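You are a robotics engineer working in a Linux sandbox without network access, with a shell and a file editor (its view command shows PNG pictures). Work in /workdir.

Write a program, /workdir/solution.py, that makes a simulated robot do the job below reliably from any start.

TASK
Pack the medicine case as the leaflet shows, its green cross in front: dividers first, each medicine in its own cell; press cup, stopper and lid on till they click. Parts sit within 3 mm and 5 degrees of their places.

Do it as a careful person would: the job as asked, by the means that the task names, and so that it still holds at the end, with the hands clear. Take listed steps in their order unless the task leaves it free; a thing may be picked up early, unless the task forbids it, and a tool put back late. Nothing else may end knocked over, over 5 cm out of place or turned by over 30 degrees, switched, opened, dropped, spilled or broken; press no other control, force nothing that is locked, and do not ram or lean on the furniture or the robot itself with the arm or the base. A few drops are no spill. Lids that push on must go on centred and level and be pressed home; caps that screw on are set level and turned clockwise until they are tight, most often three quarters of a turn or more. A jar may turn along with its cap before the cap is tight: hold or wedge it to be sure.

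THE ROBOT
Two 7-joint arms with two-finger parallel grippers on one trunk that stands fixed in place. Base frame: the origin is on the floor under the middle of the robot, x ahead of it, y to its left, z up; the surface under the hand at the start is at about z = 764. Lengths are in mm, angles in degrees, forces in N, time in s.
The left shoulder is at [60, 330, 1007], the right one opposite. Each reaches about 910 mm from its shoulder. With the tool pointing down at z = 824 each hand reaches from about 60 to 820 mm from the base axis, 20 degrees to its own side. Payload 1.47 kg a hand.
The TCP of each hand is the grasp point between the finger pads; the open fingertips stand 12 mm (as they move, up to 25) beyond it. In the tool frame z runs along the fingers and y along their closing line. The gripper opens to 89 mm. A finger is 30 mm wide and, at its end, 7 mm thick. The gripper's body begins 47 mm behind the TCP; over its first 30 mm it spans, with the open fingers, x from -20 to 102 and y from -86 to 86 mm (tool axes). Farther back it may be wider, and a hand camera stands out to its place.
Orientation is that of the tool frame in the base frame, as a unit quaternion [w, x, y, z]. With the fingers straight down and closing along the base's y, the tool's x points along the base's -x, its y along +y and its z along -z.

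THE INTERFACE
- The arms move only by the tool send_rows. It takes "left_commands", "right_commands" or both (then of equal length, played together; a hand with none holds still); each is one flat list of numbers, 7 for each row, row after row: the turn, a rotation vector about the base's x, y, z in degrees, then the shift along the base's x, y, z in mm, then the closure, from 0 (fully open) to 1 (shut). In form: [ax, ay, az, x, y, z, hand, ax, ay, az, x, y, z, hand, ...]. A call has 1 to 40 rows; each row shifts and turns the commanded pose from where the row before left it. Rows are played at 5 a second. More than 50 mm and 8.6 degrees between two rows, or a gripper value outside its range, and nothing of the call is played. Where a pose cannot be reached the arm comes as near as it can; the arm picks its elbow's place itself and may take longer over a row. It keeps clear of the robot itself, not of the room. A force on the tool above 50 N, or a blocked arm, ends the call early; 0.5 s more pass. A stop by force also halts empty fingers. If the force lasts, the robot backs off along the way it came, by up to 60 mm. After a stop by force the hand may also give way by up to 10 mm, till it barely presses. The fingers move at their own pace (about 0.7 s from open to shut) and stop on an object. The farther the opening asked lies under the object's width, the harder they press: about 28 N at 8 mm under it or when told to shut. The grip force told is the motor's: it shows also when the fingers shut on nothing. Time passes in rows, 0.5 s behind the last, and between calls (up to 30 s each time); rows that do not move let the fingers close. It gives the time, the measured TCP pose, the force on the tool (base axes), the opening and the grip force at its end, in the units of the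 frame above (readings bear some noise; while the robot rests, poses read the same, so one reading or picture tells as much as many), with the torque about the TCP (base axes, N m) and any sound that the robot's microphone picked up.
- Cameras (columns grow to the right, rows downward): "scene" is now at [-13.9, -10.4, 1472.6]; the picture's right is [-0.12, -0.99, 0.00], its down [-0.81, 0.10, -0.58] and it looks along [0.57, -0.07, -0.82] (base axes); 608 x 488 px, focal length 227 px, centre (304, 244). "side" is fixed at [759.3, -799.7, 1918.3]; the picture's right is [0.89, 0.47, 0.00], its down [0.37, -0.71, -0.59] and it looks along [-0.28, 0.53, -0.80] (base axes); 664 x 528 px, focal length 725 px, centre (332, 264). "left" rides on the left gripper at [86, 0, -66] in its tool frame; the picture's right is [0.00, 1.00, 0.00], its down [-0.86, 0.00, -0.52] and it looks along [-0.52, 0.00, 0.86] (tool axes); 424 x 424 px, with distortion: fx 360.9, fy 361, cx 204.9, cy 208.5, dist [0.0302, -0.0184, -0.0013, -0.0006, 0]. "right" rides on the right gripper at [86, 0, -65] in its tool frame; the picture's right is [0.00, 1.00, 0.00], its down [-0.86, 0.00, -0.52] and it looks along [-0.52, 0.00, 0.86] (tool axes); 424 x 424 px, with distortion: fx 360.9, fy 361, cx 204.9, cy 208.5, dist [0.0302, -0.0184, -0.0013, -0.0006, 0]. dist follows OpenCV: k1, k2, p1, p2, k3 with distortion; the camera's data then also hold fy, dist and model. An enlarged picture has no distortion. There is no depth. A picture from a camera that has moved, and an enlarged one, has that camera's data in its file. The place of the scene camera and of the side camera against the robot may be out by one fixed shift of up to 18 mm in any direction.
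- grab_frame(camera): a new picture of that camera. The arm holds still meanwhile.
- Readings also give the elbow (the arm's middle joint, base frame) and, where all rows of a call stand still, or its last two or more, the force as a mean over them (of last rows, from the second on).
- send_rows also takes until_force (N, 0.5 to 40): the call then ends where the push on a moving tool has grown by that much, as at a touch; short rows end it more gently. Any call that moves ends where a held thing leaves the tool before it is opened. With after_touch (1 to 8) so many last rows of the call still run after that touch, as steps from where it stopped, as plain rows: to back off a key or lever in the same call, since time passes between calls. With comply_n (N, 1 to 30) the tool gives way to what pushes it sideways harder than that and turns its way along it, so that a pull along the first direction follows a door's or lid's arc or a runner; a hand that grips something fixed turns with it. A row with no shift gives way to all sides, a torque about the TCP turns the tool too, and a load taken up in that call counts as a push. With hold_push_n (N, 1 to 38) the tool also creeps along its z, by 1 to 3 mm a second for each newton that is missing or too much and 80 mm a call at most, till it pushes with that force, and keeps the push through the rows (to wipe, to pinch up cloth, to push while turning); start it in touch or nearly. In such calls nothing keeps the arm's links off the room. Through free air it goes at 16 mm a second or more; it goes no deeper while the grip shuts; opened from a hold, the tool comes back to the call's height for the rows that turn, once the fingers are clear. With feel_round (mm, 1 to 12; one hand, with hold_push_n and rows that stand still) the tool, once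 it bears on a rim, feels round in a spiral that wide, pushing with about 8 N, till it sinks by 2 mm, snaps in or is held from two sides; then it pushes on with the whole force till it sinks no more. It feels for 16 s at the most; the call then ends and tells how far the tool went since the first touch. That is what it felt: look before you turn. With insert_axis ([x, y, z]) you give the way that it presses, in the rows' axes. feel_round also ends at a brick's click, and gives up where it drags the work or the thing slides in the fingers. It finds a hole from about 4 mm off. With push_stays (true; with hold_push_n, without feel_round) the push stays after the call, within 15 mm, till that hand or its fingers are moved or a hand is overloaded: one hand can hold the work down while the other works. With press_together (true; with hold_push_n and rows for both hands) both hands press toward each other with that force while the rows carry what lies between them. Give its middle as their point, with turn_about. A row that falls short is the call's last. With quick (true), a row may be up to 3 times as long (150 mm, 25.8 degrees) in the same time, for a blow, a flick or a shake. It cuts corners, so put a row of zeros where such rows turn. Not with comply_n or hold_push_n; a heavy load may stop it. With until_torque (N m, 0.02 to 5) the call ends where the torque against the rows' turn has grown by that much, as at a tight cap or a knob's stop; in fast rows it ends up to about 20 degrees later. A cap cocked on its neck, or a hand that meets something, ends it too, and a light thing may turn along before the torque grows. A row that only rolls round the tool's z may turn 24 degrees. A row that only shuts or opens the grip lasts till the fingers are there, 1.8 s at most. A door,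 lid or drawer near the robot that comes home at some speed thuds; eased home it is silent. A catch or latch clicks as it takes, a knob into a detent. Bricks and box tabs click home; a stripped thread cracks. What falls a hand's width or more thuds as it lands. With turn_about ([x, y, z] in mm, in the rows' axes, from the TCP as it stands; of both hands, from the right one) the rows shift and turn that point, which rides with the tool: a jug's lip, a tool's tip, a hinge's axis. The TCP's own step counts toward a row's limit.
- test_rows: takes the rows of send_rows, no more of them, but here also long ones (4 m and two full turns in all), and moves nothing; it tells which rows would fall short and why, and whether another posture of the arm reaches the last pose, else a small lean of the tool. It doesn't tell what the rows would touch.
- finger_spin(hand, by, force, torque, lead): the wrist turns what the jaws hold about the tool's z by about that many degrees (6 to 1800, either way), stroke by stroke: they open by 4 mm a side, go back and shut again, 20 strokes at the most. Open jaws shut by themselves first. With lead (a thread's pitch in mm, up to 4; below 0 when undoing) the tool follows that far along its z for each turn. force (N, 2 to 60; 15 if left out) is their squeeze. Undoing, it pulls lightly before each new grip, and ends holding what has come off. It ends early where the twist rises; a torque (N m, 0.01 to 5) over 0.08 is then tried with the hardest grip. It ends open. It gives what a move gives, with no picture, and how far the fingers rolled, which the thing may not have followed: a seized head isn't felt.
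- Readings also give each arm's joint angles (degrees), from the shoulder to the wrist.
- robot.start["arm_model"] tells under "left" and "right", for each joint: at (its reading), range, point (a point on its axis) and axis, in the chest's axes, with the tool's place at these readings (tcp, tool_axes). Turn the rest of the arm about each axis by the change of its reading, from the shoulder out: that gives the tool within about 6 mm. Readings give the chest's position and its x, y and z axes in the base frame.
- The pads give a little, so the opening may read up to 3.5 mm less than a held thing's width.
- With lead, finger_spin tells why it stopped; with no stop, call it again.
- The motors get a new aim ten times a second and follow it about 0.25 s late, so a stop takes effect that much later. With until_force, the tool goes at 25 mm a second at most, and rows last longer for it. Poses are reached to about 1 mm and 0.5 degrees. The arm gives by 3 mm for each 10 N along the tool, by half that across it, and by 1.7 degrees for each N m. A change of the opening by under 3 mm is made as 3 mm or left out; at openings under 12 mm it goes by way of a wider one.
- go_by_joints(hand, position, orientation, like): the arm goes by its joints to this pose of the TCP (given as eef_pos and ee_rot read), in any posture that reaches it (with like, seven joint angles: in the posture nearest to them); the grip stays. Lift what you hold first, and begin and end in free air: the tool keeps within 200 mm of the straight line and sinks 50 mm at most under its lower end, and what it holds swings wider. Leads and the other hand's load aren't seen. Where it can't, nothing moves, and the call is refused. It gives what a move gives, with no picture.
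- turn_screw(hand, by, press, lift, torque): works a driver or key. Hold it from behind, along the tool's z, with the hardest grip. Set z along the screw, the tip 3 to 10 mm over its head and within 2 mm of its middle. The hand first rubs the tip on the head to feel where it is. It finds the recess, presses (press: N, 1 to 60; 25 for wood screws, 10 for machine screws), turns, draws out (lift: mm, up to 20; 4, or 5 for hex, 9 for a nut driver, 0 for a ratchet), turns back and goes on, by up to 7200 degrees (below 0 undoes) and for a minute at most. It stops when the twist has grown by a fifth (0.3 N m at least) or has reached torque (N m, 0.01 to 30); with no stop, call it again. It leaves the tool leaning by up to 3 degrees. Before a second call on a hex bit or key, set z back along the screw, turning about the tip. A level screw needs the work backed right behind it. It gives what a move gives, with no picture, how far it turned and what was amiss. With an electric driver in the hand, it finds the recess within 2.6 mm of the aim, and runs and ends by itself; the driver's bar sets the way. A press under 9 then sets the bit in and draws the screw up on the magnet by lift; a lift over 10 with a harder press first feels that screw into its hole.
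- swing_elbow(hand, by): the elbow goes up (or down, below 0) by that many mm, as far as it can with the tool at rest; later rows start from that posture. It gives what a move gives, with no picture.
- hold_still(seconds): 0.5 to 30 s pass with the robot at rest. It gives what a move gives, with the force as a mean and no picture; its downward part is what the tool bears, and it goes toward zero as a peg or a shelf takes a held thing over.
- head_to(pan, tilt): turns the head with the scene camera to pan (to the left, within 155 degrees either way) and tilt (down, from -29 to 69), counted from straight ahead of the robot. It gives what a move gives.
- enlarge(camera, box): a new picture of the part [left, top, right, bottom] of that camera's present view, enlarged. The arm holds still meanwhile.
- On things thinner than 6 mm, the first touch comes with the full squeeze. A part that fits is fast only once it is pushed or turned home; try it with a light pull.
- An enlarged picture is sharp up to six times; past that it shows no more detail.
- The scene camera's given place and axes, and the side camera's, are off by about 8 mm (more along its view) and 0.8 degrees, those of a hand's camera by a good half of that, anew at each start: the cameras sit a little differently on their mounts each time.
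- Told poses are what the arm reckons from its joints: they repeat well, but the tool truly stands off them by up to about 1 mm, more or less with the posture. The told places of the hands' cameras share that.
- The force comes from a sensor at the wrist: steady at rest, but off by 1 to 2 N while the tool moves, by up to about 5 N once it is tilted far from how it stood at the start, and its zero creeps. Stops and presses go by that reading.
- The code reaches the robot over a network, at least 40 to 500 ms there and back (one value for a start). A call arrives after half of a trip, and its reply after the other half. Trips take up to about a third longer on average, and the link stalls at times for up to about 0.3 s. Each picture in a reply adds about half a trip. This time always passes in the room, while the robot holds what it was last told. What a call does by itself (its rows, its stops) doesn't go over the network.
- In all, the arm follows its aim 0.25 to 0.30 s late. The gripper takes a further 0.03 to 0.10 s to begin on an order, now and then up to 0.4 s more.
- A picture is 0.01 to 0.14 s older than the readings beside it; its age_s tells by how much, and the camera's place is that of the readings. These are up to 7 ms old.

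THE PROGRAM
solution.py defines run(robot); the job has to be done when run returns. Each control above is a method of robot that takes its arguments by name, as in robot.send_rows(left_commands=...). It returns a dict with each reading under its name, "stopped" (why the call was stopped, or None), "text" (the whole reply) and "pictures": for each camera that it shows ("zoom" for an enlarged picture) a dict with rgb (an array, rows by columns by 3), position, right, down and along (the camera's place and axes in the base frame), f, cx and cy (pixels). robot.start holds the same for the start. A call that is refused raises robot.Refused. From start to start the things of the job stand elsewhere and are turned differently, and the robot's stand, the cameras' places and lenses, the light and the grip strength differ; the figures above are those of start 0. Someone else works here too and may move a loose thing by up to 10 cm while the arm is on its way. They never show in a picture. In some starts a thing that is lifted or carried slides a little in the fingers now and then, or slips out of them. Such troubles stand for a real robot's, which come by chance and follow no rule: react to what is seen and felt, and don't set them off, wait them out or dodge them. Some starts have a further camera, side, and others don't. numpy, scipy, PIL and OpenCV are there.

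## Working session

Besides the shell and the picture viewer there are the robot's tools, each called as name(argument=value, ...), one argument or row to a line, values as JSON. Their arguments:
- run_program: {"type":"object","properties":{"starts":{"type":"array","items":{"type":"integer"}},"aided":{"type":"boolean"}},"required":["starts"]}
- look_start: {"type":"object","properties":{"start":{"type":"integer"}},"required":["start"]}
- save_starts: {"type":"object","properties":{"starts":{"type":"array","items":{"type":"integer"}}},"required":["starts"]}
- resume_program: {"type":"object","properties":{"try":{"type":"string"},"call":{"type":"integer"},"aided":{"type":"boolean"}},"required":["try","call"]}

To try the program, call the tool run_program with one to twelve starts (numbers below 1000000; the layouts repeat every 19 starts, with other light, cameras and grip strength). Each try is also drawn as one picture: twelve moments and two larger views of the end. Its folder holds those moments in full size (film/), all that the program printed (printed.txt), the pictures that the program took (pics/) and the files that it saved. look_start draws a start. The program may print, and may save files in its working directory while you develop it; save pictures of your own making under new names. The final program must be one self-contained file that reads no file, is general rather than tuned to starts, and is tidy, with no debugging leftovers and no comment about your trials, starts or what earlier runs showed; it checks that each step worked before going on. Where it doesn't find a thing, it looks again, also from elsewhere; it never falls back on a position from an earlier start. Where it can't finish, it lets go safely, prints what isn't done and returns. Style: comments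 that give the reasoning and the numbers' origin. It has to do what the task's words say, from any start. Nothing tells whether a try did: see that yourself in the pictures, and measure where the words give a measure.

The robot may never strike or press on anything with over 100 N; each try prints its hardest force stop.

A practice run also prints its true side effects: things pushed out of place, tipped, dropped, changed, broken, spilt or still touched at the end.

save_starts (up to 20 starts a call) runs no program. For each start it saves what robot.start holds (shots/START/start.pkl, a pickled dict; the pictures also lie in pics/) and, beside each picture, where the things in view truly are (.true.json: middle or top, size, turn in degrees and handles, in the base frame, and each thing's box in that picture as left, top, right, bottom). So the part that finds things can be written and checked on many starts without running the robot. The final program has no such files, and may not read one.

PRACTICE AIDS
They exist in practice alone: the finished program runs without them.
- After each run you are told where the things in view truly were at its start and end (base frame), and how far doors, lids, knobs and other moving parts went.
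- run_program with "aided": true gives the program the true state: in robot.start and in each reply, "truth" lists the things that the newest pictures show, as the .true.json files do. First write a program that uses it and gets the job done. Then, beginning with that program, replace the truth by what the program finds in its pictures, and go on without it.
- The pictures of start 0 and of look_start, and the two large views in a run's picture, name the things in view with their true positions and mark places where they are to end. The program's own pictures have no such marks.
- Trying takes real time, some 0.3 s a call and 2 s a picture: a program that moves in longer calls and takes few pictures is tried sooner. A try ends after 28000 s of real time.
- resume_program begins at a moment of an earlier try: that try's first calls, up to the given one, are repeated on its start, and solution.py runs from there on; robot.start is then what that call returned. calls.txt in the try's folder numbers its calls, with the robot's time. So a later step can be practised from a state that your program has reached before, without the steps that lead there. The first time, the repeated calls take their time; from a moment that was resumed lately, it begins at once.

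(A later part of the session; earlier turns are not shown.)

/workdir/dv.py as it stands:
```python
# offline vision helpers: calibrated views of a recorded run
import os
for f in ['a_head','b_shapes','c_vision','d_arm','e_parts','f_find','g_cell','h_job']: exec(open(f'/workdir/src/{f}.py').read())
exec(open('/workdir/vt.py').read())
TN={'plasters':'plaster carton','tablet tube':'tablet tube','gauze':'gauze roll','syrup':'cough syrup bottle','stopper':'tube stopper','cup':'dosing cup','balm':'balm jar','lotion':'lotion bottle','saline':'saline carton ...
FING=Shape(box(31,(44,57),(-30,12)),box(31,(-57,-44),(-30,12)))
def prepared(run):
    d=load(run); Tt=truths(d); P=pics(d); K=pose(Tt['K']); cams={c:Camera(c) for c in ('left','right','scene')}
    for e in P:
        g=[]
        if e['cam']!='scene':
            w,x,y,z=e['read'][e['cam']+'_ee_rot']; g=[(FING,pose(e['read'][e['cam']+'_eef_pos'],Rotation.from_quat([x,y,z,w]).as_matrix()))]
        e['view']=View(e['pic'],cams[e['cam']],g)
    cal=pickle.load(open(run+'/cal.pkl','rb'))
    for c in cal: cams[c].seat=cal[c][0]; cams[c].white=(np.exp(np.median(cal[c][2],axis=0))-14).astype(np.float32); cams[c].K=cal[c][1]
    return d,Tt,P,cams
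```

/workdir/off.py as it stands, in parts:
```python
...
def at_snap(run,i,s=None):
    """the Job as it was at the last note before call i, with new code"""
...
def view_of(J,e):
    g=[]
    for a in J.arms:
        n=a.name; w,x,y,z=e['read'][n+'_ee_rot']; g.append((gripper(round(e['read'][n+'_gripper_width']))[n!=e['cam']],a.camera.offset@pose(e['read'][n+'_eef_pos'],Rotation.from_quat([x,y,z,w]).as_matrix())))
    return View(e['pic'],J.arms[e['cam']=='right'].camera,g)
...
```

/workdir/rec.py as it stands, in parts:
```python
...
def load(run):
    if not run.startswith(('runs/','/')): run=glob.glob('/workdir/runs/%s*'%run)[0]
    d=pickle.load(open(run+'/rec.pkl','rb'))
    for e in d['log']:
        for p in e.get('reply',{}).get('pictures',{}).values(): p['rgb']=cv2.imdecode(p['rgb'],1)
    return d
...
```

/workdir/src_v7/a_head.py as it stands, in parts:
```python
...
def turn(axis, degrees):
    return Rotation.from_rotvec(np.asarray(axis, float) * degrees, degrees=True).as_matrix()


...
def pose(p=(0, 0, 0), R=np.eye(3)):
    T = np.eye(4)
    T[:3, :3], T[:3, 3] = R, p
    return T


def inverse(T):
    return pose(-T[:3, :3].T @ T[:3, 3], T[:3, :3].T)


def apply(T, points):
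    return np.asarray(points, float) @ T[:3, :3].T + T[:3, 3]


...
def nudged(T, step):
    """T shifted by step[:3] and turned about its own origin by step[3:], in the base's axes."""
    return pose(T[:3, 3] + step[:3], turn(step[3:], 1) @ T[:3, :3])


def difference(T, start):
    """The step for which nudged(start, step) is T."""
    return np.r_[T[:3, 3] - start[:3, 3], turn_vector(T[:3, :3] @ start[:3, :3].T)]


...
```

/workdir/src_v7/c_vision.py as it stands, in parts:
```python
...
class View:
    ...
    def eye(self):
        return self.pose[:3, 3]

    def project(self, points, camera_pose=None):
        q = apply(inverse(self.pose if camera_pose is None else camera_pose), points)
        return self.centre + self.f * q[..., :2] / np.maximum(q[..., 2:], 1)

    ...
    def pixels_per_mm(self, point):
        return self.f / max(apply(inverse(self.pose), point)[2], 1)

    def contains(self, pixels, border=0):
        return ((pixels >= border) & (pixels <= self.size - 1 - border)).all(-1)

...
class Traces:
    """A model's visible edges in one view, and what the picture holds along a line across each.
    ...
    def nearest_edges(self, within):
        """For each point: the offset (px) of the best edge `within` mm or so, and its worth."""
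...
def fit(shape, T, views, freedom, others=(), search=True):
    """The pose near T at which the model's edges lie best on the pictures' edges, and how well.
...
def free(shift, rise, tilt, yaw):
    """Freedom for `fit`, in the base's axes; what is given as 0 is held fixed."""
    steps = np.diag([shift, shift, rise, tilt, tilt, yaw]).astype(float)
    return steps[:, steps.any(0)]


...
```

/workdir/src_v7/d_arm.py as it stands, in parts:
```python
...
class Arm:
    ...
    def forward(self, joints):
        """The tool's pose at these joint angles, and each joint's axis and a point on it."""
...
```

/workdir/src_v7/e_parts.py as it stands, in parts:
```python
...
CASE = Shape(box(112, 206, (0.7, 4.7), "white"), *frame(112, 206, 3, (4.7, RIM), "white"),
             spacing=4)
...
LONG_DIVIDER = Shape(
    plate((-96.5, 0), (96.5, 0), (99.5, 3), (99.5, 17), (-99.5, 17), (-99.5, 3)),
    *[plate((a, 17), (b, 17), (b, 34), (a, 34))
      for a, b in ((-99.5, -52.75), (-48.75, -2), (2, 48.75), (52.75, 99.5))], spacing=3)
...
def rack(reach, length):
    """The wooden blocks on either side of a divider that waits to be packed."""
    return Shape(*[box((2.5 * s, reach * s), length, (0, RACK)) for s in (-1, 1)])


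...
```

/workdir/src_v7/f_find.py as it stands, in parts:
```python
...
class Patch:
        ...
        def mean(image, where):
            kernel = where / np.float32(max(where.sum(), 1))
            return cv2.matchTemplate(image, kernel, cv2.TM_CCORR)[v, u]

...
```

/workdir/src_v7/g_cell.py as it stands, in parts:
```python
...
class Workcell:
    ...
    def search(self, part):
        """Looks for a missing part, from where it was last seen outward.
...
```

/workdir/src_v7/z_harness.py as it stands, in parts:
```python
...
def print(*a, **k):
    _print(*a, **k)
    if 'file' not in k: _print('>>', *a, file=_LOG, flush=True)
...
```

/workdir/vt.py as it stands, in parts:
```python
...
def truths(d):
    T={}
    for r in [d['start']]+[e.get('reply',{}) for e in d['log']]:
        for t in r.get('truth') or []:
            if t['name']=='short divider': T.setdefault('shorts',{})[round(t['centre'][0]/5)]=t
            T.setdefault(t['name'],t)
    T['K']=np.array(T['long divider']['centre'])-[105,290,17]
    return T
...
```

View /workdir/v/a.png

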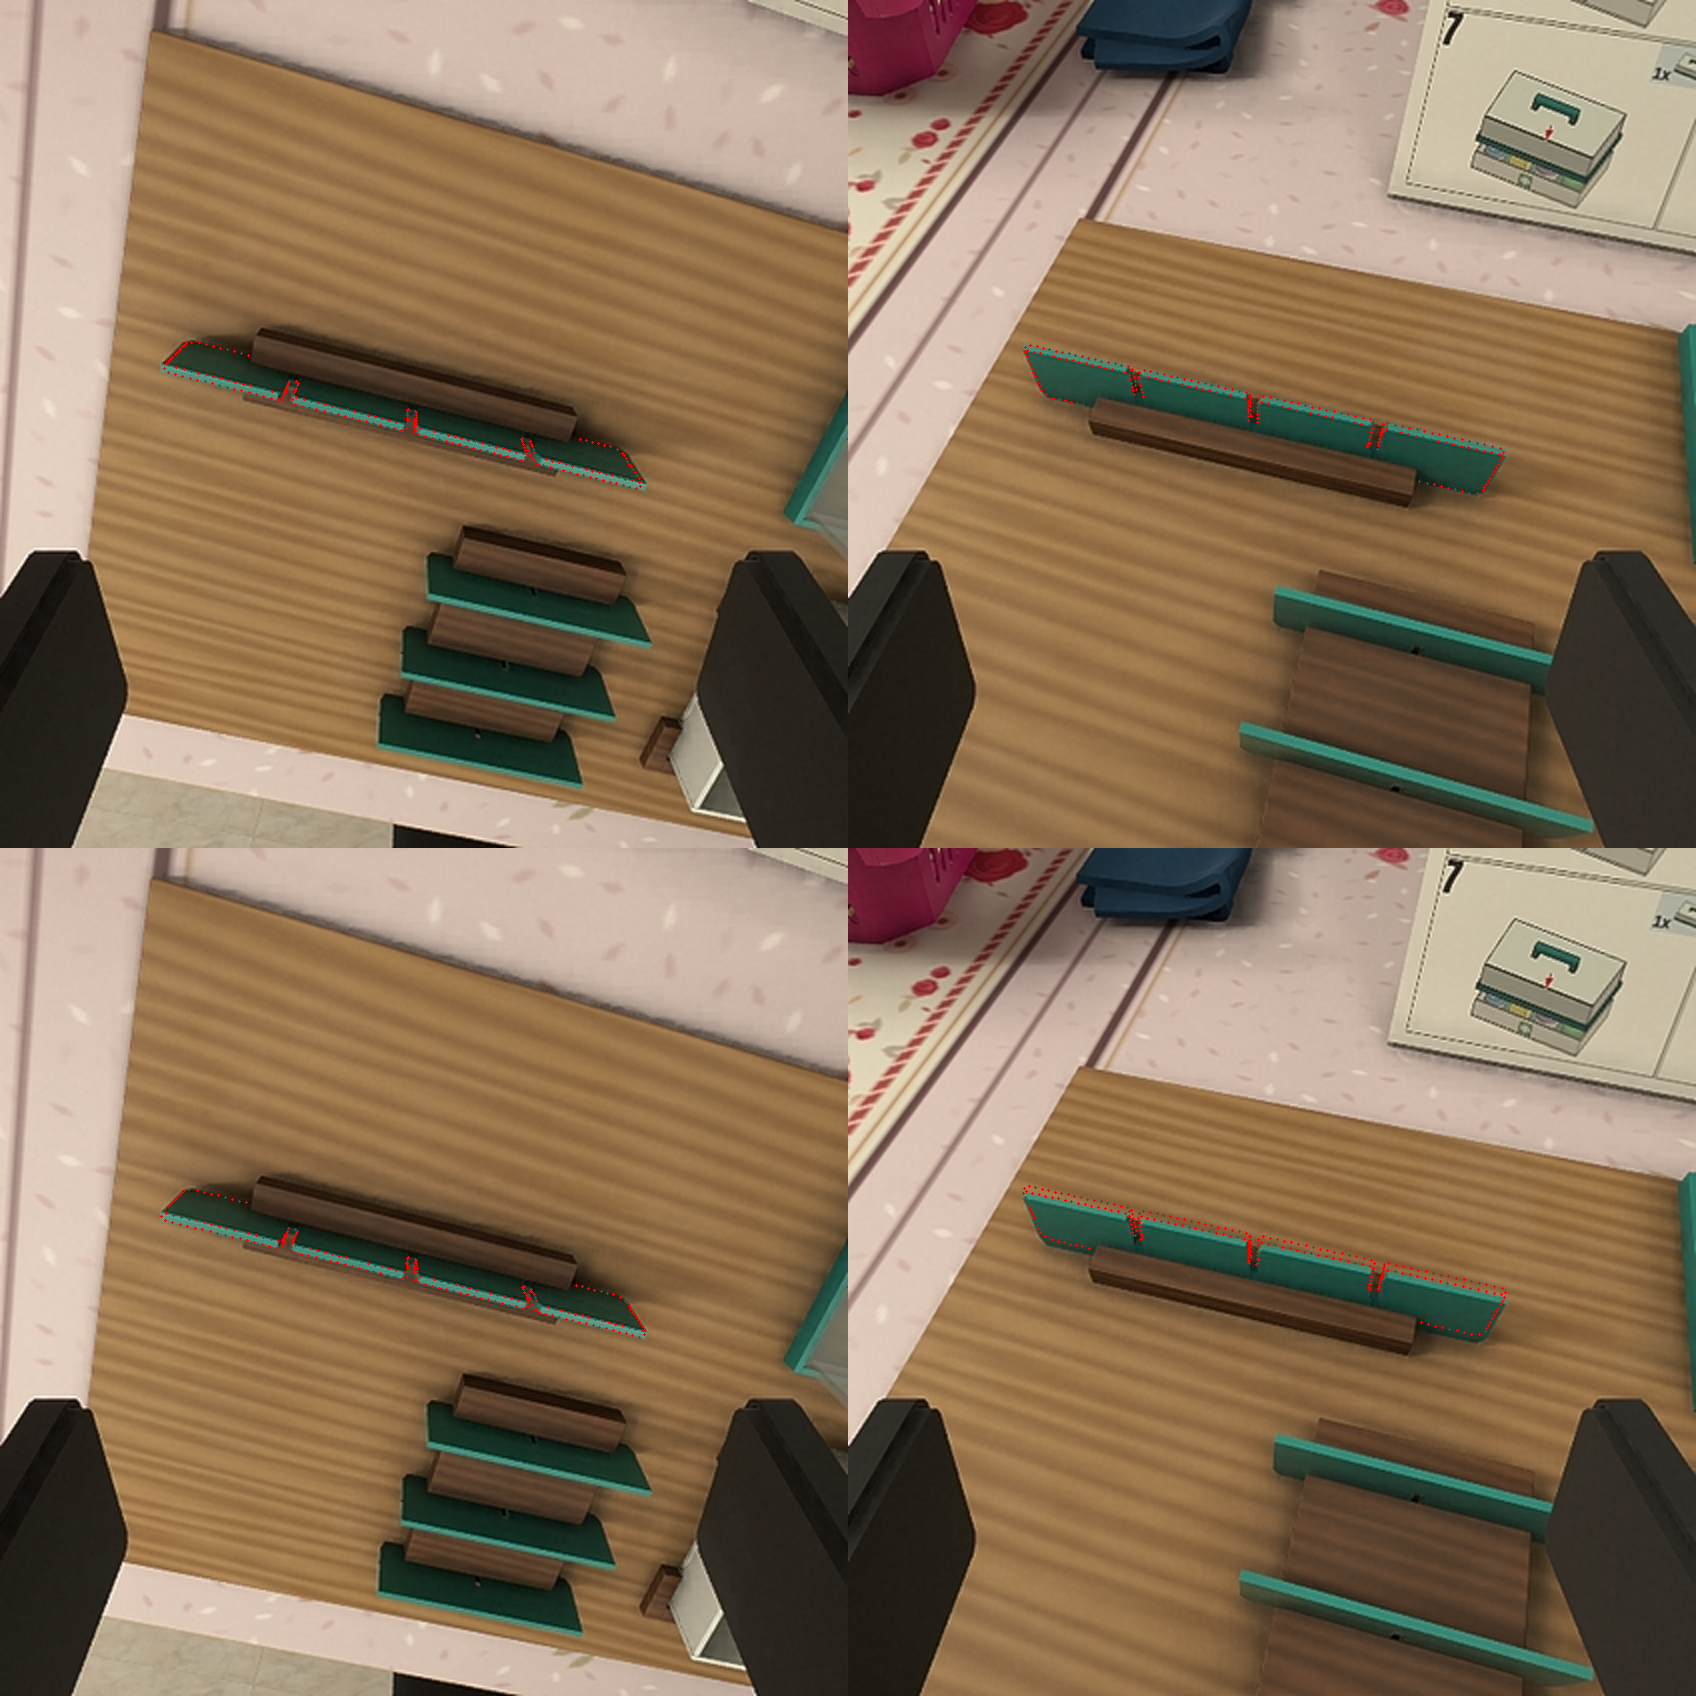

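```bash
cd /workdir; cat > t83.py <<'EOF'
import glob,re,pickle,numpy as np
np.set_printoptions(precision=1,suppress=True,linewidth=200)
for run in sorted(glob.glob('runs/02[0235]_*')+glob.glob('runs/019_*')):
    txt=open(run+'/log.txt').read()
    def zs(names): 
        o=[]
        for n in names:
            m=re.search(r'measure %s at \[(.*?)\] tilt ([\d.]+)'%n,txt)
            if m and float(m[2])<3: o.append(float(m[1].split()[2])-772)
        return np.array(o)
    c=re.search(r'off long divider \[(.*?)\]',txt); l=zs(['long divider'])
    case=l[0]-float(c[1].split()[2])-4 if len(l) else np.nan
    print(run[5:],'case %.1f'%case,'div',zs(['long divider','short divider 1','short divider 2','short divider 3']),'med',zs(['plasters','tablet tube','gauze','syrup','balm','lotion','saline','eye drops']))
EOF
python3 t83.py
```

```text
019_start102 case -0.1 div [-0.7 -0.2 -0.1  0.3] med [ 0.1  0.2  0.3 -0.1 -0.3  0.4  0.2  0.3]
019_start107 case 0.2 div [0.6 0.3 1.  0. ] med [0.5 0.2 0.6 0.6 0.3 0.6 0.  0.6]
019_start111 case 0.6 div [-0.2  0.5  0.8  0.6] med [1.2 1.1 1.2 1.1 0.6 0.7 0.7]
019_start78 case -0.3 div [ 0.3 -0.4 -0.1 -0.4] med [0.3 0.2 0.7 0.1 0.3 0.4 0.5 0.7]
019_start80 case -0.4 div [-0.2  0.1 -0.2  0.1] med [ 0.4 -1.4  0.6  0.4]
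019_start84 case -0.3 div [-0.1  0.5  0.5  0.5] med [0.7 1.3 0.6 0. ]
019_start87 case -1.5 div [-1.7 -1.9 -0.9 -1.1] med [ 0.4 -0.3  0.8  0.1 -0.3  0.3 -1.4 -0.8]
019_start89 case -0.7 div [-1.8 -0.9 -0.7 -0.3] med [ 0.1  0.8  1.2  1.4  0.2  0.2 -0.2  0.2]
019_start91 case -0.2 div [-0.5 -0.5  0.1  0. ] med [-0.3  0.2  0.7]
019_start94 case -0.5 div [-0.3 -0.3 -0.3  0.3] med [ 0.   0.8  0.9 -0.1  0.8  1.2  0.9  0.5]
019_start96 case -1.4 div [-1.2 -0.7 -0.7 -0.9] med [ 0.  -0.7  0.3 -0.9 -0.3 -0.7 -0.5]
019_start98 case -0.2 div [-0.3  0.4  0.1 -0.6] med [0.3 0.7 0.5 0.  0.2 0.3 0.4 0.2]
020_start113 case -0.5 div [ 0.  -0.1 -0.1 -0.2] med [ 0.   0.7  0.8 -0.4 -0.1 -0.5 -0.9 -0.1]
020_start114 case -0.3 div [-0.9 -0.1 -0.3  0.1] med [ 0.2  0.3  0.3 -0.1 -1.  -0.1]
020_start115 case -0.4 div [-0.1 -0.1 -0.3 -0.5] med [ 0.2  0.7  0.2  0.1  0.2 -0.3  0.2]
020_start116 case -1.0 div [-0.2 -0.1 -0.5  0. ] med []
020_start117 case -0.6 div [-0.5 -0.3 -0.4 -0.3] med []
020_start118 case 0.1 div [-0.5  0.1  0.5  0.7] med [0.5 0.5 1.8 1.  0.9 0.8 1.3 0.5]
020_start119 case -0.8 div [ 0.2 -0.2 -0.6 -0.5] med []
020_start120 case -1.0 div [-1.1 -0.8  0.1 -0.8] med [-0.7  0.1  0.6  0.4  0.5 -0.7]
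020_start121 case -0.8 div [-0.7 -0.4 -0.3 -0.3] med [ 0.1 -0.5  1.   0.4 -0.2  0.4 -0.5  0.7]
020_start122 case -0.5 div [-1.  -0.1 -0.2 -0.3] med [ 0.   0.5  0.4  0.6 -0.2 -0.2  0.2  0. ]
020_start123 case -0.5 div [ 0.1 -0.1  0.4  0. ] med [-0.2  0.1  0.3 -0.6 -0.2 -0.6 -0.3]
020_start124 case -1.1 div [-0.1 -0.9 -0.7 -1. ] med [ 0.4 -0.7  0.5  0.5  0.4]
022_start125 case -0.5 div [-0.4 -0.1 -0.5 -0.1] med [ 0.   0.1  0.6  0.1 -0.1  0.3 -0.3  0. ]
022_start126 case -1.5 div [-3.3 -0.8 -2.6 -1. ] med [-0.4  0.1 -0.5 -0.8 -0.8 -0.3 -0.3  0.1]
022_start127 case -0.4 div [-0.4 -0.6 -0.4  0. ] med [-0.1  0.5  0.4  0.   0.5  0.2  0.   0.3]
022_start128 case -1.1 div [-0.6 -0.2 -1.2 -0.5] med [ 0.3 -1.   3.1  1.1  0.7 -0.9]
022_start129 case 0.8 div [-0.7  1.   0.1  0.3] med [0.1 0.2 1.  0.  0.5 0.7 0.7 1. ]
022_start130 case -1.1 div [-0.1 -0.2 -0.9 -1.2] med [-0.8 -0.1  1.1  0.3 -0.1 -0.5  0. ]
022_start131 case -1.2 div [-1.5 -1.3 -0.4 -0.8] med [-1.1  0.3 -0.4  0.2 -0.3  0.3]
022_start132 case -0.3 div [0.5 0.4 0.  0.3] med [0.5 0.9 0.9 0.8 0.  0.6 0.3 0.6]
022_start133 case -0.8 div [-1.4  0.3  0.  -0.5] med [-0.1 -0.1  0.5 -0.2 -0.8  0. ]
022_start134 case -1.6 div [-0.7 -0.5 -0.7 -0.6] med [-0.2  0.5  0.3 -0.8  0.  -0.5  0.1]
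022_start135 case -1.2 div [-0.2 -0.2 -0.3 -0.6] med [-0.5 -0.2  0.6  0.  -0.2  0.8  0.1  0. ]
022_start136 case -0.6 div [ 0.1 -0.4  0.4  0.8] med [ 0.   0.1  0.7  0.5  0.1  0.1 -0.4  0.3]
023_start107 case -0.4 div [ 0.4 -0.2  0.1 -0.7] med []
023_start116 case -1.1 div [-0.9  0.7 -0.2  0.1] med []
023_start120 case -0.6 div [-0.3 -0.6 -0.2 -1.1] med []
023_start123 case -0.5 div [-0.1 -0.2 -0.3  0.3] med []
023_start125 case -0.5 div [-0.1  0.  -0.3 -0.3] med []
023_start127 case -0.2 div [-0.5 -0.4 -0.3 -0.4] med []
023_start128 case -0.8 div [-1.2  0.1 -0.8 -0.4] med []
023_start129 case 0.3 div [0.2 0.3 0.1 0.3] med []
023_start133 case -0.9 div [-1.1  0.  -0.3 -0.5] med []
023_start81 case -0.6 div [ 0.1 -0.1 -0.1  0.1] med []
023_start86 case -0.9 div [-0.4 -0.7 -0.3 -1.2] med []
023_start89 case -0.9 div [-1.5 -0.9 -0.7 -0.6] med []
025_start147 case -2.3 div [-7.1 -2.4 -2.2 -4.6] med [-1.7 -1.  -1.3 -0.9 -2.  -1.7]
025_start148 case -0.3 div [-0.4  0.1  0.2 -0.1] med [ 0.   0.1  1.  -0.3  0.2  0.4  0.   0.6]
```

```bash
cd /workdir; cat > t84.py <<'EOF'
exec(open('/workdir/off.py').read())
import sys
run=sys.argv[1]
d=load(run); s0=[s for s in d['snaps'] if s['tag'].startswith('measure')][0]
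J=at_snap(d,s0['i'],s0); Tt=truths(d); K=pose(Tt['K']); print('true case',K[:3,3],'est',J.case[:3,3])
things=[('case',CASE,K),('long',LONG_DIVIDER,K@pose([105,290,0]))]
racks=[(rack(14.5,140),K@pose([105,290,0]))]
for a in J.arms:
    print(a.name,difference(a.camera.seat,np.eye(4)),a.camera.offset[:3,3])
    obs=[]
    for e in J.pics:
        if e['cam']!=a.name or e['i']>s0['i']: continue
        v=view_of(J,e)
        for n,sh,T in things:
            if not v.contains(v.project(apply(T,sh.points)),-10).all(): continue
            F,q=fit(sh,T,[v],free(5,4,0.5,0.7),racks)
            t=Traces(v,sh,F,racks,1); o,w=t.nearest_edges(0.4)
            obs.append((e,v,n,T,t.local,t.pixels+o[:,None]*t.normals,t.normals,np.sqrt(w)*0.7,q))
            r=v.pose[:3,:3].T@(apply(F,sh.middle)-apply(T,sh.middle))
            print('  ',e['i'],n,'%.2f'%q,'cam-frame err',r,'dist %.0f'%np.linalg.norm(v.eye-apply(T,sh.middle)),np.round(e['read'][a.name+'_joint angles']))
    def res(x,show=False):
        seat=nudged(np.eye(4),x[:6]); out=[x[:3]/8,x[3:6],x[6:9]/1.5]
        for e,v,n,T,loc,px,nr,w,q in obs:
            cp=pose(x[6:9])@v.told@seat; r=((v.project(apply(T,loc),cp)-px)*nr).sum(1); out.append(r*w)
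            if show:
                A=np.c_[nr,((px-v.centre)*nr).sum(1)/100]; s=np.linalg.lstsq(A*w[:,None],r*w,rcond=None)[0]
                print('     ',e['i'],n,'shift mm',s[:2]/v.pixels_per_mm(T[:3,3]),'scale %% %.2f'%s[2],'rest px %.2f'%np.sqrt(np.average((r-A@s)**2,weights=w**2)))
        return np.concatenate(out)
    x=least_squares(res,np.zeros(9)).x; print('  best seat with truth',x); res(x,True)
EOF
OMP_NUM_THREADS=1 python3 t84.py runs/025_start147
```

```text
true case [580. -40. 772.] est [579.83 -40.34 769.71]
left [-1.56  1.94  5.58 -0.01  0.32  0.44] [-0.66 -0.07  0.28]
   11 case 0.74 cam-frame err [-0.16 -1.02  2.67] dist 288 [ 32.  24.   3.  81.  -1.  75. 136.]
   13 case 0.83 cam-frame err [ 0.14 -0.53  2.75] dist 290 [ 34.  34.   2.  68. -11.  76.  75.]
   17 case 0.80 cam-frame err [1.36 0.62 1.2 ] dist 291 [ 22.  -1.   4. 145. -37. -16.  28.]
   20 case 0.77 cam-frame err [-0.17 -0.76  2.  ] dist 294 [34. 18.  1. 97.  0. 46. -3.]
   22 case 0.77 cam-frame err [-0.71 -0.82  2.32] dist 292 [ 30.  34.   2.  68.  14.  76. -84.]
   24 case 0.79 cam-frame err [-0.53 -1.03  2.37] dist 293 [  38.   29.   -0.   73.    3.   81. -141.]
   48 long 0.76 cam-frame err [-0.56 -0.2   4.29] dist 372 [  9.  -7.   2. 128. -22.  19.  29.]
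   50 long 0.77 cam-frame err [ 0.12 -1.45  2.74] dist 378 [ 14.  -4.   4. 111.  -8.  54.  22.]
   73 long 0.81 cam-frame err [-0.88 -1.2   2.54] dist 302 [ 7. 34. -0. 67. -4. 70. 23.]
   77 long 0.81 cam-frame err [-0.97  5.36  3.12] dist 303 [  24.   -6.   -1.  145. -114.   37.  138.]
  best seat with truth [ 0.01 -1.36  7.71 -0.51  0.08  0.19 -0.78  0.63  4.86]
      11 case shift mm [-0.04 -0.11] scale % 0.08 rest px 0.64
      13 case shift mm [ 0.   -0.14] scale % 0.01 rest px 0.47
      17 case shift mm [-1.32  1.23] scale % -0.33 rest px 0.31
      20 case shift mm [0.41 0.07] scale % -0.11 rest px 0.41
      22 case shift mm [-0.1  -0.41] scale % -0.01 rest px 0.43
      24 case shift mm [-0.44 -0.06] scale % -0.02 rest px 0.54
      48 long shift mm [1.26 0.95] scale % 0.51 rest px 0.39
      50 long shift mm [1.08 0.59] scale % 0.43 rest px 0.39
      73 long shift mm [1.4  0.33] scale % 0.16 rest px 0.29
      77 long shift mm [ 1.44 -2.14] scale % 0.51 rest px 0.28
right [-1.17 -0.47  0.23  0.3  -0.03 -0.12] [ 0.66  0.07 -0.28]
   29 case 0.74 cam-frame err [ 0.3  -1.4   2.43] dist 322 [ 21.   9.   1. 102.  -0.  69. 135.]
   31 case 0.81 cam-frame err [ 0.26 -0.41  2.22] dist 293 [ 29.  24.   0.  83. -10.  71.  81.]
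   35 case 0.77 cam-frame err [0.92 0.98 1.61] dist 295 [ 38. -10.   1. 155.  32. -17. -23.]
   38 case 0.86 cam-frame err [-0.15 -0.03  2.16] dist 293 [ 32.   9.  -2. 109.  -0.  42.   2.]
   40 case 0.79 cam-frame err [-0.48 -0.58  2.35] dist 293 [ 24.  21.   2.  88.  15.  68. -82.]
   42 case 0.81 cam-frame err [-0.58 -1.39  2.15] dist 294 [  29.   19.    2.   89.    3.   75. -137.]
   57 case 0.83 cam-frame err [ 0.14 -0.45  1.97] dist 374 [ 29.   5.   9.  98. -20.  71.  73.]
  best seat with truth [-2.01 -0.34 -0.33  0.28  0.13 -0.27  1.11  0.39  1.34]
      29 case shift mm [-0.14 -0.11] scale % 0.19 rest px 0.38
      31 case shift mm [ 0.34 -0.34] scale % 0.04 rest px 0.38
      35 case shift mm [-0.93 -0.2 ] scale % -0.13 rest px 0.34
      38 case shift mm [0.21 0.  ] scale % -0.06 rest px 0.30
      40 case shift mm [0.   0.11] scale % 0.03 rest px 0.35
      42 case shift mm [0.19 0.13] scale % 0.11 rest px 0.30
      57 case shift mm [ 0.33 -0.01] scale % -0.03 rest px 0.28
```

```bash
cd /workdir; cat > t85.py <<'EOF'
exec(open('/workdir/off.py').read())
d=load('runs/025_start147')
for i in list(range(70,80))+list(range(90,101))+list(range(189,203)):
    e=d['log'][i]; r=e['reply']
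    print(i+1,e['call'],r['t'],np.array(r['left_eef_pos']),np.round(r['left_ee_rot'],4).tolist(),np.array(r['left_joint angles']),[p.get('age_s') for p in r['pictures'].values()], np.array(r['left_wrist_torque']))
EOF
OMP_NUM_THREADS=1 python3 t85.py
```

```text
71 go_by_joints 156.9 [ 551.4  423.1 1091.5] [-0.02, 0.987, 0.153, 0.037] [-11.4   0.8   1.7  96.6  -2.2  78.4   8.3] [] [0.08 0.05 0.  ]
72 go_by_joints 159.4 [727.6 262.1 994.7] [-0.012, 0.988, 0.131, 0.079] [ 7.  34.3 -0.1 67.2 -3.8 70.2 23.1] [] [0.07 0.09 0.01]Traceback (most recent call last):
  File "/workdir/t85.py", line 5, in <module>
    print(i+1,e['call'],r['t'],np.array(r['left_eef_pos']),np.round(r['left_ee_rot'],4).tolist(),np.array(r['left_joint angles']),[p.get('age_s') for p in r['pictures'].values()], np.array(r['left_wrist_torque']))
                        ~^^^^^
KeyError: 't'
```

```bash
cd /workdir; cat > t85.py <<'EOF'
exec(open('/workdir/off.py').read())
d=load('runs/025_start147')
for i in list(range(70,80))+list(range(90,101))+list(range(189,203)):
    e=d['log'][i]; r=e['reply']
    if 't' in r: print(i+1,e['call'],r['t'],np.array(r['left_eef_pos']),np.round(r['left_ee_rot'],4).tolist(),np.array(r['left_joint angles']), np.array(r['left_wrist_torque']))
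    else: print(i+1,[(k,v) for k,v in r.items() if k not in('pictures','truth')],[{k:v for k,v in p.items() if k!='rgb'} for p in r['pictures'].values()])
EOF
OMP_NUM_THREADS=1 python3 t85.py
```

```text
71 go_by_joints 156.9 [ 551.4  423.1 1091.5] [-0.02, 0.987, 0.153, 0.037] [-11.4   0.8   1.7  96.6  -2.2  78.4   8.3] [0.08 0.05 0.  ]
72 go_by_joints 159.4 [727.6 262.1 994.7] [-0.012, 0.988, 0.131, 0.079] [ 7.  34.3 -0.1 67.2 -3.8 70.2 23.1] [0.07 0.09 0.01]
73 [('stopped', None), ('1.01 times; it has an f, cx and cy of its own', '')] [{'position': array([ 798.9,  281.4, 1073.4]), 'right': array([ 0.26, -0.97, -0.  ]), 'down': array([-0.89, -0.24,  0.38]), 'along': array([-0.36, -0.09, -0.93]), 'f': 363.9, 'cx': 204.7, 'cy': 208.0, 'age_s': 0.021}]
74 go_by_joints 162.9 [688.2 307.3 997. ] [-0.215, 0.914, 0.245, 0.24] [ 12.9  20.2  -0.4  94.3 -42.   58.4  63.1] [0.05 0.26 0.18]
75 go_by_joints 164.7 [636.2 272.6 993. ] [-0.206, 0.844, 0.205, 0.451] [ 21.5   5.5  -3.5 122.1 -81.   46.3 103.8] [0.16 0.11 0.33]
76 go_by_joints 166.5 [544.3 212.1 940.2] [-0.067, 0.84, 0.111, 0.527] [  24.    -6.4   -1.   144.9 -114.    37.2  138. ] [ 0.2  -0.13  0.36]
77 [('stopped', None), ('1.01 times; it has an f, cx and cy of its own', '')] [{'position': array([ 522.2,  206.8, 1046.6]), 'right': array([ 0.26, -0.97,  0.  ]), 'down': array([-0.81, -0.22, -0.54]), 'along': array([ 0.53,  0.14, -0.84]), 'f': 363.9, 'cx': 204.7, 'cy': 208.0, 'age_s': 0.033}]
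78 send_rows 173.6 [544.6 212.3 940.2] [-0.068, 0.84, 0.111, 0.526] [  24.    -6.3   -1.   144.9 -113.8   37.2  137.8] [ 0.19 -0.1   0.37]
79 go_by_joints 175.7 [622.6 279.8 940.1] [-0.242, 0.888, 0.157, 0.358] [ 20.    9.5  -2.9 122.  -71.6  45.6  89.7] [0.22 0.13 0.32]
80 go_by_joints 177.5 [651.2 293.7 900. ] [-0.211, 0.96, 0.123, 0.136] [ 11.   23.    1.4 102.3 -36.6  53.6  48.8] [0.04 0.3  0.13]
91 go_by_joints 204.5 [638.5 217.3 983.7] [-0.221, 0.869, 0.176, 0.406] [ 25.1  10.6  -0.6 115.3 -70.8  51.5  93.9] [0.23 0.08 0.32]
92 go_by_joints 206.4 [543.9 162.2 939.5] [-0.07, 0.841, 0.111, 0.525] [  29.1   -2.3    1.9  141.  -105.4   42.1  134.9] [ 0.19 -0.1   0.36]
93 [('stopped', None), ('1.01 times; it has an f, cx and cy of its own', '')] [{'position': array([ 522.5,  156.4, 1044.9]), 'right': array([ 0.26, -0.97, -0.  ]), 'down': array([-0.81, -0.22, -0.54]), 'along': array([ 0.52,  0.14, -0.84]), 'f': 363.9, 'cx': 204.7, 'cy': 208.0, 'age_s': 0.018}]
94 send_rows 209.8 [541.7 161.8 936.4] [-0.07, 0.841, 0.112, 0.525] [  29.2   -2.2    2.1  141.3 -105.4   42.4  135.4] [ 0.22 -0.14  0.38]
95 [('stopped', None), ('1.01 times; it has an f, cx and cy of its own', '')] [{'position': array([ 520.3,  155.7, 1042.8]), 'right': array([ 0.26, -0.97, -0.  ]), 'down': array([-0.81, -0.22, -0.54]), 'along': array([ 0.52,  0.14, -0.84]), 'f': 363.9, 'cx': 204.7, 'cy': 208.0, 'age_s': 0.026}]
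96 go_by_joints 212.4 [644.4 225.4 981.9] [-0.215, 0.867, 0.22, 0.393] [ 24.1  12.3  -0.5 112.7 -67.3  52.8  94.9] [0.24 0.14 0.36]
97 go_by_joints 214.1 [687.4 243.4 982. ] [-0.185, 0.932, 0.231, 0.207] [ 15.3  24.2   2.6  88.8 -36.7  62.2  61.6] [0.15 0.21 0.15]
98 go_by_joints 216.0 [725.7 210.7 990.1] [-0.011, 0.989, 0.129, 0.076] [11.3 36.4  0.3 64.4 -4.4 71.4 27.5] [0.08 0.11 0.02]
99 [('stopped', None), ('1.01 times; it has an f, cx and cy of its own', '')] [{'position': array([ 797.4,  230.3, 1068.2]), 'right': array([ 0.26, -0.97, -0.  ]), 'down': array([-0.89, -0.24,  0.38]), 'along': array([-0.37, -0.1 , -0.93]), 'f': 363.9, 'cx': 204.7, 'cy': 208.0, 'age_s': 0.018}]
100 send_rows 226.9 [725.5 211.2 990. ] [-0.012, 0.989, 0.129, 0.077] [11.3 36.3  0.3 64.5 -4.5 71.3 27.6] [0.1  0.09 0.02]
101 send_rows 228.6 [684.  200.  867.2] [0.0, 1.0, -0.002, 0.0] [ 8.5 38.3  4.5 79.5 -3.1 62.3 13.3] [ 0.08  0.15 -0.01]
190 [('stopped', None), ('1.01 times; it has an f, cx and cy of its own', '')] [{'position': array([ 810.4,  266.2, 1072.7]), 'right': array([ 0., -1., -0.]), 'down': array([-0.92, -0.  ,  0.38]), 'along': array([-0.38,  0.  , -0.92]), 'f': 363.9, 'cx': 204.7, 'cy': 208.0, 'age_s': 0.017}]
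191 go_by_joints 450.1 [741.9 211.  952. ] [0.053, 0.977, -0.03, 0.202] [ 7.1 28.1  2.7 90.2  2.7 37.7  4. ] [0.18 0.03 0.08]
192 go_by_joints 451.8 [701.3 198.2 928.5] [0.076, 0.94, -0.023, 0.332] [  9.5  19.5   2.9 117.1   8.3   3.6   1. ] [ 0.18 -0.07  0.18]
193 go_by_joints 453.4 [637.4 223.  924.9] [0.053, 0.9, -0.008, 0.432] [ 18.3  12.6  -4.6 138.5  11.2 -22.8   0.9] [ 0.2  -0.13  0.3 ]
194 go_by_joints 455.0 [546.3 267.1 940.4] [0.001, 0.849, -0.001, 0.528] [ 17.1   5.6  -0.4 159.9  19.3 -50.   -5.2] [ 0.18 -0.2   0.4 ]
195 [('stopped', None), ('1.01 times; it has an f, cx and cy of its own', '')] [{'position': array([ 524.3,  266.6, 1046.8]), 'right': array([-0., -1.,  0.]), 'down': array([-0.84,  0.  , -0.54]), 'along': array([ 0.54, -0.  , -0.84]), 'f': 363.9, 'cx': 204.7, 'cy': 208.0, 'age_s': 0.016}]
196 send_rows 467.2 [547.9 268.7 941.5] [0.001, 0.848, -0.001, 0.529] [ 16.8   5.5  -0.7 159.8  18.8 -49.7  -5.2] [ 0.17 -0.23  0.39]
197 [('stopped', None), ('1.01 times; it has an f, cx and cy of its own', '')] [{'position': array([ 525.6,  268.4, 1047.9]), 'right': array([-0., -1.,  0.]), 'down': array([-0.84,  0.  , -0.54]), 'along': array([ 0.54, -0.  , -0.84]), 'f': 363.9, 'cx': 204.7, 'cy': 208.0, 'age_s': 0.033}]
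198 go_by_joints 469.8 [657.9 223.7 925.2] [0.056, 0.91, -0.008, 0.41] [ 12.5  14.3   0.6 133.2  13.  -16.7  -2.1] [ 0.21 -0.15  0.28]
199 go_by_joints 471.6 [726.1 210.2 937.6] [0.065, 0.956, -0.022, 0.284] [ 10.4  22.8  -0.2 106.3   7.8  17.2   0.9] [ 0.21 -0.05  0.15]
200 go_by_joints 473.2 [747.1 228.2 961.6] [0.044, 0.982, -0.021, 0.181] [ 9.5 29.6 -2.2 85.   5.2 44.1  2.3] [0.25 0.   0.09]
201 go_by_joints 474.8 [738.1 268.2 996.5] [-0.001, 0.997, 0.0, 0.079] [ 6.9 36.5 -2.3 63.5  0.5 71.   5. ] [0.21 0.11 0.02]
202 [('stopped', None), ('1.01 times; it has an f, cx and cy of its own', '')] [{'position': array([ 812. ,  267.5, 1074.7]), 'right': array([-0., -1., -0.]), 'down': array([-0.93, -0.  ,  0.38]), 'along': array([-0.38,  0.  , -0.93]), 'f': 363.9, 'cx': 204.7, 'cy': 208.0, 'age_s': 0.039}]
203 go_by_joints 484.0 [694.6 268.  857.5] [0.001, 0.711, 0.703, 0.001] [ 6.7 38.7 -1.6 80.4  1.2 60.8 94.3] [ 0.09  0.22 -0.01]
```

```bash
cd /workdir; cat > t86.py <<'EOF'
exec(open('/workdir/off.py').read())
import sys
def collect(run,upto=None):
    d=load(run); s0=[s for s in d['snaps'] if s['tag'].startswith('measure')][0]
    J=at_snap(d,s0['i'],s0); Tt=truths(d); K=pose(Tt['K']); out={'left':[],'right':[]}
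    racks=[(rack(14.5,140),K@pose([105,290,0]))]+[(rack(22.5,80),K@pose([x,210,0])) for x in (-60,-15,30)]
    P={TN.get(p.name,'short divider'):p for p in J.parts}; moved_=set()
    for e in J.pics:
        if upto and e['i']>upto: break
        v=view_of(J,e); things=[]
        for t in e['truth'] or []:
            c=np.array(t['centre'])
            if t['name']=='medicine case': things.append(('case',CASE,pose(c-Z*20,turn(Z,t['yaw']+90))))
            elif t['name'] in P and t.get('tilt',0)<1 and t['name']!='case lid':
                p=P[t['name']]; foot=c-p.shape.middle
                if abs(foot[2]-772)<0.8: foot[2]=772; things.append((t['name'],p.shape,pose(foot,turn(Z,t['yaw']+90))))
        for n,sh,T in things:
            m=apply(T,sh.middle)
            if np.linalg.norm(v.project(m)-v.centre)>110 or np.linalg.norm(m-v.eye)<190: continue
            if n not in('case','long divider','short divider','plaster carton','saline carton','lotion bottle','eye drop bottle'): continue
            if n=='case' and e['i']>s0['i']: continue
            oth=racks+[(s,t) for q,s,t in things if t is not T]
            F,q=fit(sh,T,[v],free(6,2,0.3,0.7 if 'bottle' not in n else 0),oth)
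            if q<0.62: continue
            t=Traces(v,sh,F,oth,1)
            if t.count<50: continue
            o,w=t.nearest_edges(0.4)
            out[e['cam']].append(dict(i=e['i'],n=n,T=T,told=v.told,f=v.f,c=v.centre,loc=t.local,px=t.pixels+o[:,None]*t.normals,nr=t.normals,w=np.sqrt(w)*0.7*min(1,(100/t.count)**.5),q=np.array(e['read'][e['cam']+'_joint angles'])))
    return J,out
def analyse(J,out,show):
    for a in J.arms:
        obs=out[a.name]
        for o in obs:
            tool,ax,pt=a.forward(o['q']); o['ax'],o['pt']=ax,pt
        def res(x,joints,per=None):
            seat=nudged(np.eye(4),x[:6]); R=[x[:3]/6,x[3:6]/0.6,x[6:9]/1,x[9:]/(0.3 if joints else 1e-4)]
            for o in obs:
                w=(o['ax']*x[9:,None]).sum(0); sft=np.cross(o['ax']*x[9:,None]*math.pi/180,o['told'][:3,3]-o['pt']).sum(0)
                cp=nudged(o['told'],np.r_[sft+x[6:9],w])@seat
                q=apply(inverse(cp),apply(o['T'],o['loc'])); r=((o['c']+o['f']*q[:,:2]/q[:,2:]-o['px'])*o['nr']).sum(1); R.append(r*o['w'])
                if per is not None: per.append(np.linalg.lstsq(o['nr']*o['w'][:,None],r*o['w'],rcond=None)[0]*q[:,2].mean()/o['f'])
            return np.concatenate(R)
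        E=[]
        for joints in (0,1):
            x=least_squares(res,np.zeros(16),args=(joints,)).x; per=[]; res(x,joints,per); per=np.array(per); E.append(per)
            print(a.name,len(obs),'joints' if joints else 'seat  ','rms %.2f max %.2f'%(np.sqrt((per**2).mean()),np.abs(per).max()),x[:6],x[6:9],x[9:] if joints else '')
        if show:
            for o,e0,e1 in zip(obs,*E): print('   ',o['i'],o['n'],e0,e1,np.round(o['q']))
for run in sys.argv[2:]:
    print(run); analyse(*collect(run),int(sys.argv[1]))
EOF
OMP_NUM_THREADS=1 python3 t86.py 1 runs/025_start147 | cut -c1-150
```

```text
runs/025_start147
left 63 seat   rms 0.88 max 4.27 [-1.88 -3.02  7.93 -0.75  0.51  0.17] [-0.5  -0.14  5.87] 
left 63 joints rms 0.26 max 0.79 [-1.74  2.82  3.13  0.02  0.41  0.01] [ 1.27 -0.06  0.36] [-0.1   0.09  0.23 -0.25 -0.1   0.44 -0.05]
    11 case [-0.4  -0.92] [0.09 0.56] [ 32.  24.   3.  81.  -1.  75. 136.]
    13 case [-1.23 -0.37] [-0.11  0.05] [ 34.  34.   2.  68. -11.  76.  75.]
    17 case [-2.    2.56] [-0.24 -0.13] [ 22.  -1.   4. 145. -37. -16.  28.]
    20 case [-0.46  1.01] [-0.22  0.2 ] [34. 18.  1. 97.  0. 46. -3.]
    22 case [0.12 0.27] [0.16 0.1 ] [ 30.  34.   2.  68.  14.  76. -84.]
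    24 case [-0.16 -0.31] [-0.11  0.3 ] [  38.   29.   -0.   73.    3.   81. -141.]
    48 long divider [-0.66  1.52] [0.39 0.32] [  9.  -7.   2. 128. -22.  19.  29.]
    50 short divider [-0.97  0.06] [0.04 0.22] [ 14.  -4.   4. 111.  -8.  54.  22.]
    50 short divider [-1.05  0.14] [-0.06  0.15] [ 14.  -4.   4. 111.  -8.  54.  22.]
    50 short divider [-0.76 -0.08] [ 0.2  -0.05] [ 14.  -4.   4. 111.  -8.  54.  22.]
    73 long divider [0.04 0.38] [0.01 0.17] [ 7. 34. -0. 67. -4. 70. 23.]
    77 long divider [ 0.16 -0.96] [-0.06  0.19] [  24.   -6.   -1.  145. -114.   37.  138.]
    87 long divider [-0.25  0.2 ] [-0.19  0.08] [ 8. 34. -1. 60. -2. 66.  8.]
    89 long divider [-0.25  0.05] [-0.18 -0.17] [12. 36.  0. 64. -2. 70. 12.]
    89 short divider [-0.6  -0.27] [-0.43 -0.01] [12. 36.  0. 64. -2. 70. 12.]
    93 long divider [ 0.17 -0.6 ] [-0.07  0.14] [  29.   -2.    2.  141. -105.   42.  135.]
    93 short divider [0.38 0.25] [-0.19  0.24] [  29.   -2.    2.  141. -105.   42.  135.]
    95 long divider [ 0.35 -0.77] [ 0.11 -0.02] [  29.   -2.    2.  141. -105.   42.  135.]
    95 short divider [0.52 0.02] [-0.08 -0.03] [  29.   -2.    2.  141. -105.   42.  135.]
    99 long divider [-0.28  0.12] [-0.11 -0.22] [11. 36.  0. 64. -4. 71. 28.]
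    99 short divider [-0.46 -0.31] [-0.31 -0.08] [11. 36.  0. 64. -4. 71. 28.]
    107 long divider [-0.62 -0.13] [-0.37 -0.33] [10. 35.  2. 58. -6. 67. 13.]
    109 long divider [ 0.01 -0.32] [ 0.16 -0.53] [10. 36.  3. 65. -4. 70. 13.]
    109 short divider [-0.47 -0.46] [-0.26 -0.19] [10. 36.  3. 65. -4. 70. 13.]
    113 long divider [ 0.56 -0.94] [ 0.33 -0.23] [  29.   -2.    2.  141. -105.   42.  135.]
    113 short divider [0.6  0.03] [ 0.03 -0.01] [  29.   -2.    2.  141. -105.   42.  135.]
    115 long divider [ 0.38 -0.92] [ 0.13 -0.18] [  29.   -2.    3.  141. -106.   42.  136.]
    115 short divider [0.4  0.13] [-0.19  0.08] [  29.   -2.    3.  141. -106.   42.  136.]
    119 long divider [-0.34 -0.12] [-0.18 -0.49] [12. 36. -0. 66. -4. 70. 27.]
    119 short divider [-0.73 -0.35] [-0.58 -0.15] [12. 36. -0. 66. -4. 70. 27.]
    127 long divider [-0.05  0.21] [-0.05  0.19] [ 1. 32.  2. 64. -2. 65.  3.]
    129 long divider [-0.14  0.05] [-0.15  0.05] [ 3. 34.  6. 68. -2. 69. -6.]
    133 long divider [ 0.3  -1.23] [-0.02 -0.13] [  20.   -6.    3.  145. -114.   37.  139.]
    135 long divider [ 0.41 -1.01] [0.08 0.11] [  19.   -6.    3.  145. -115.   37.  139.]
    139 long divider [0.23 0.32] [0.15 0.06] [ 7. 34. -0. 69. -4. 69. 22.]
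    147 long divider [-0.33  0.19] [-0.28 -0.01] [ 0. 10.  3. 95. -2. 56.  4.]
    149 long divider [0.49 0.22] [0.38 0.13] [ 6. 34.  0. 68. -1. 69.  7.]
    153 long divider [ 0.78 -1.04] [0.65 0.24] [  23.   -8.   -1.  146. -114.   36.  137.]
    155 long divider [ 0.77 -1.06] [0.47 0.11] [  23.   -6.   -1.  145. -115.   37.  138.]
    159 long divider [0.54 0.6 ] [0.47 0.34] [ 6. 34.  0. 69. -4. 69. 22.]
    167 long divider [-0.26 -0.16] [ 0.18 -0.38] [ 8. 10.  4. 94. -6. 56. 14.]
    167 short divider [-0.58  0.08] [-0.01  0.36] [ 8. 10.  4. 94. -6. 56. 14.]
    167 short divider [-0.62  0.39] [-0.13  0.4 ] [ 8. 10.  4. 94. -6. 56. 14.]
    169 long divider [-0.17 -0.07] [-0.28 -0.17] [ 7. 34.  0. 67. -1. 70.  7.]
    173 long divider [ 0.33 -1.34] [ 0.16 -0.12] [  24.   -7.   -1.  145. -114.   37.  138.]
    175 long divider [ 0.24 -1.67] [-0.04 -0.53] [  24.   -6.   -1.  145. -115.   37.  139.]
    179 long divider [ 0.16 -0.29] [ 0.1  -0.54] [ 7. 34. -0. 68. -4. 69. 22.]
    188 long divider [ 0.06 -0.25] [ 0.05 -0.17] [-3. 38.  3. 53. -1. 69. -1.]
    190 long divider [ 0.52 -0.12] [ 0.45 -0.19] [ 4. 36.  3. 64. -3. 71.  7.]
    195 long divider [2.55 4.21] [0.02 0.02] [ 17.   6.  -0. 160.  19. -50.  -5.]
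    197 long divider [2.7  4.27] [0.2  0.11] [ 17.   6.  -1. 160.  19. -50.  -5.]
    202 long divider [ 0.78 -0.25] [ 0.58 -0.37] [ 7. 36. -2. 64.  0. 71.  5.]
    288 short divider [-0.53  0.45] [-0.01 -0.05] [ 15.  12.  -3. 107.   2.  59. 146.]
    288 short divider [-0.66  0.13] [-0.05 -0.11] [ 15.  12.  -3. 107.   2.  59. 146.]
    290 short divider [-0.11  0.1 ] [-0.04  0.32] [11. 31.  0. 78.  1. 72. 41.]
    290 short divider [-0.42  0.02] [-0.4   0.09] [11. 31.  0. 78.  1. 72. 41.]
    290 short divider [0.2 0.5] [0.14 0.46] [11. 31.  0. 78.  1. 72. 41.]
    321 short divider [ 0.07 -0.47] [ 0.26 -0.09] [ 18.  16.   2. 100.  -1.  65. -10.]
    321 short divider [-0.11 -0.29] [0.05 0.15] [ 18.  16.   2. 100.  -1.  65. -10.]
    323 short divider [-0.79 -0.1 ] [ 0.   -0.23] [  17.    0.    7.  121.   -2.   58. -110.]
    323 short divider [-0.65 -0.39] [ 0.2  -0.15] [  17.    0.    7.  121.   -2.   58. -110.]
    348 short divider [-0.06 -0.21] [0.02 0.16] [ 16.  25.   2.  88.  -1.  69. -12.]
    352 short divider [-0.79  0.96] [-0.79  0.66] [  -7.   -9.   -2.  155.  105.   49. -144.]
right 17 seat   rms 0.29 max 0.98 [-1.16  0.01 -0.65  0.33 -0.01 -0.31] [1.02 0.3  1.03] 
right 17 joints rms 0.19 max 0.48 [-1.   -0.37 -0.52  0.26 -0.05 -0.24] [0.55 0.55 0.26] [-0.13 -0.02  0.12 -0.1  -0.06  0.08 -0.03]
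    29 case [-0.27  0.18] [-0.24  0.09] [ 21.   9.   1. 102.  -0.  69. 135.]
    31 case [ 0.05 -0.26] [ 0.1  -0.29] [ 29.  24.   0.  83. -10.  71.  81.]
    35 case [-0.98 -0.44] [-0.15  0.02] [ 38. -10.   1. 155.  32. -17. -23.]
    38 case [ 0.08 -0.09] [0.19 0.02] [ 32.   9.  -2. 109.  -0.  42.   2.]
    40 case [-0.02  0.06] [-0.05  0.11] [ 24.  21.   2.  88.  15.  68. -82.]
    42 case [0.22 0.26] [0.13 0.18] [  29.   19.    2.   89.    3.   75. -137.]
    57 case [0.33 0.02] [0.34 0.13] [ 29.   5.   9.  98. -20.  71.  73.]
    59 plaster carton [ 0.13 -0.35] [-0.12 -0.27] [ 19.  -9.   0. 114. -17.  63.  55.]
    67 lotion bottle [ 0.21 -0.06] [-0.21 -0.31] [ -2. -15.  -2. 122.  -6.  53.  14.]
    69 lotion bottle [0.15 0.28] [-0.22 -0.01] [-21.  -5.  -1. 112.   3.  53.  -9.]
    249 plaster carton [0.04 0.09] [ 0.04 -0.19] [ 10.  -8.   1. 113.  17.  63. -56.]
    381 plaster carton [ 0.5  -0.06] [0.44 0.05] [  7.   7.  -1. 113.   3.  60.  94.]
    383 plaster carton [-0.43  0.07] [-0.48  0.12] [ 9. 18.  3. 98. -1. 66. -3.]
    666 lotion bottle [ 0.44 -0.06] [ 0.2  -0.09] [ -9.   2.  -4. 116.  -0.  63. -13.]
    668 lotion bottle [-0.16  0.28] [-0.04  0.14] [  -7.  -12.   -1.  132.   -2.   59. -112.]
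    785 eye drop bottle [-0.07  0.24] [0.13 0.01] [ 44.  28.   4. 106. -51.  93. 143.]
    788 eye drop bottle [-0.03 -0.27] [-0.1  -0.11] [  7.   1.  -4. 120.   2.  59.  77.]
```

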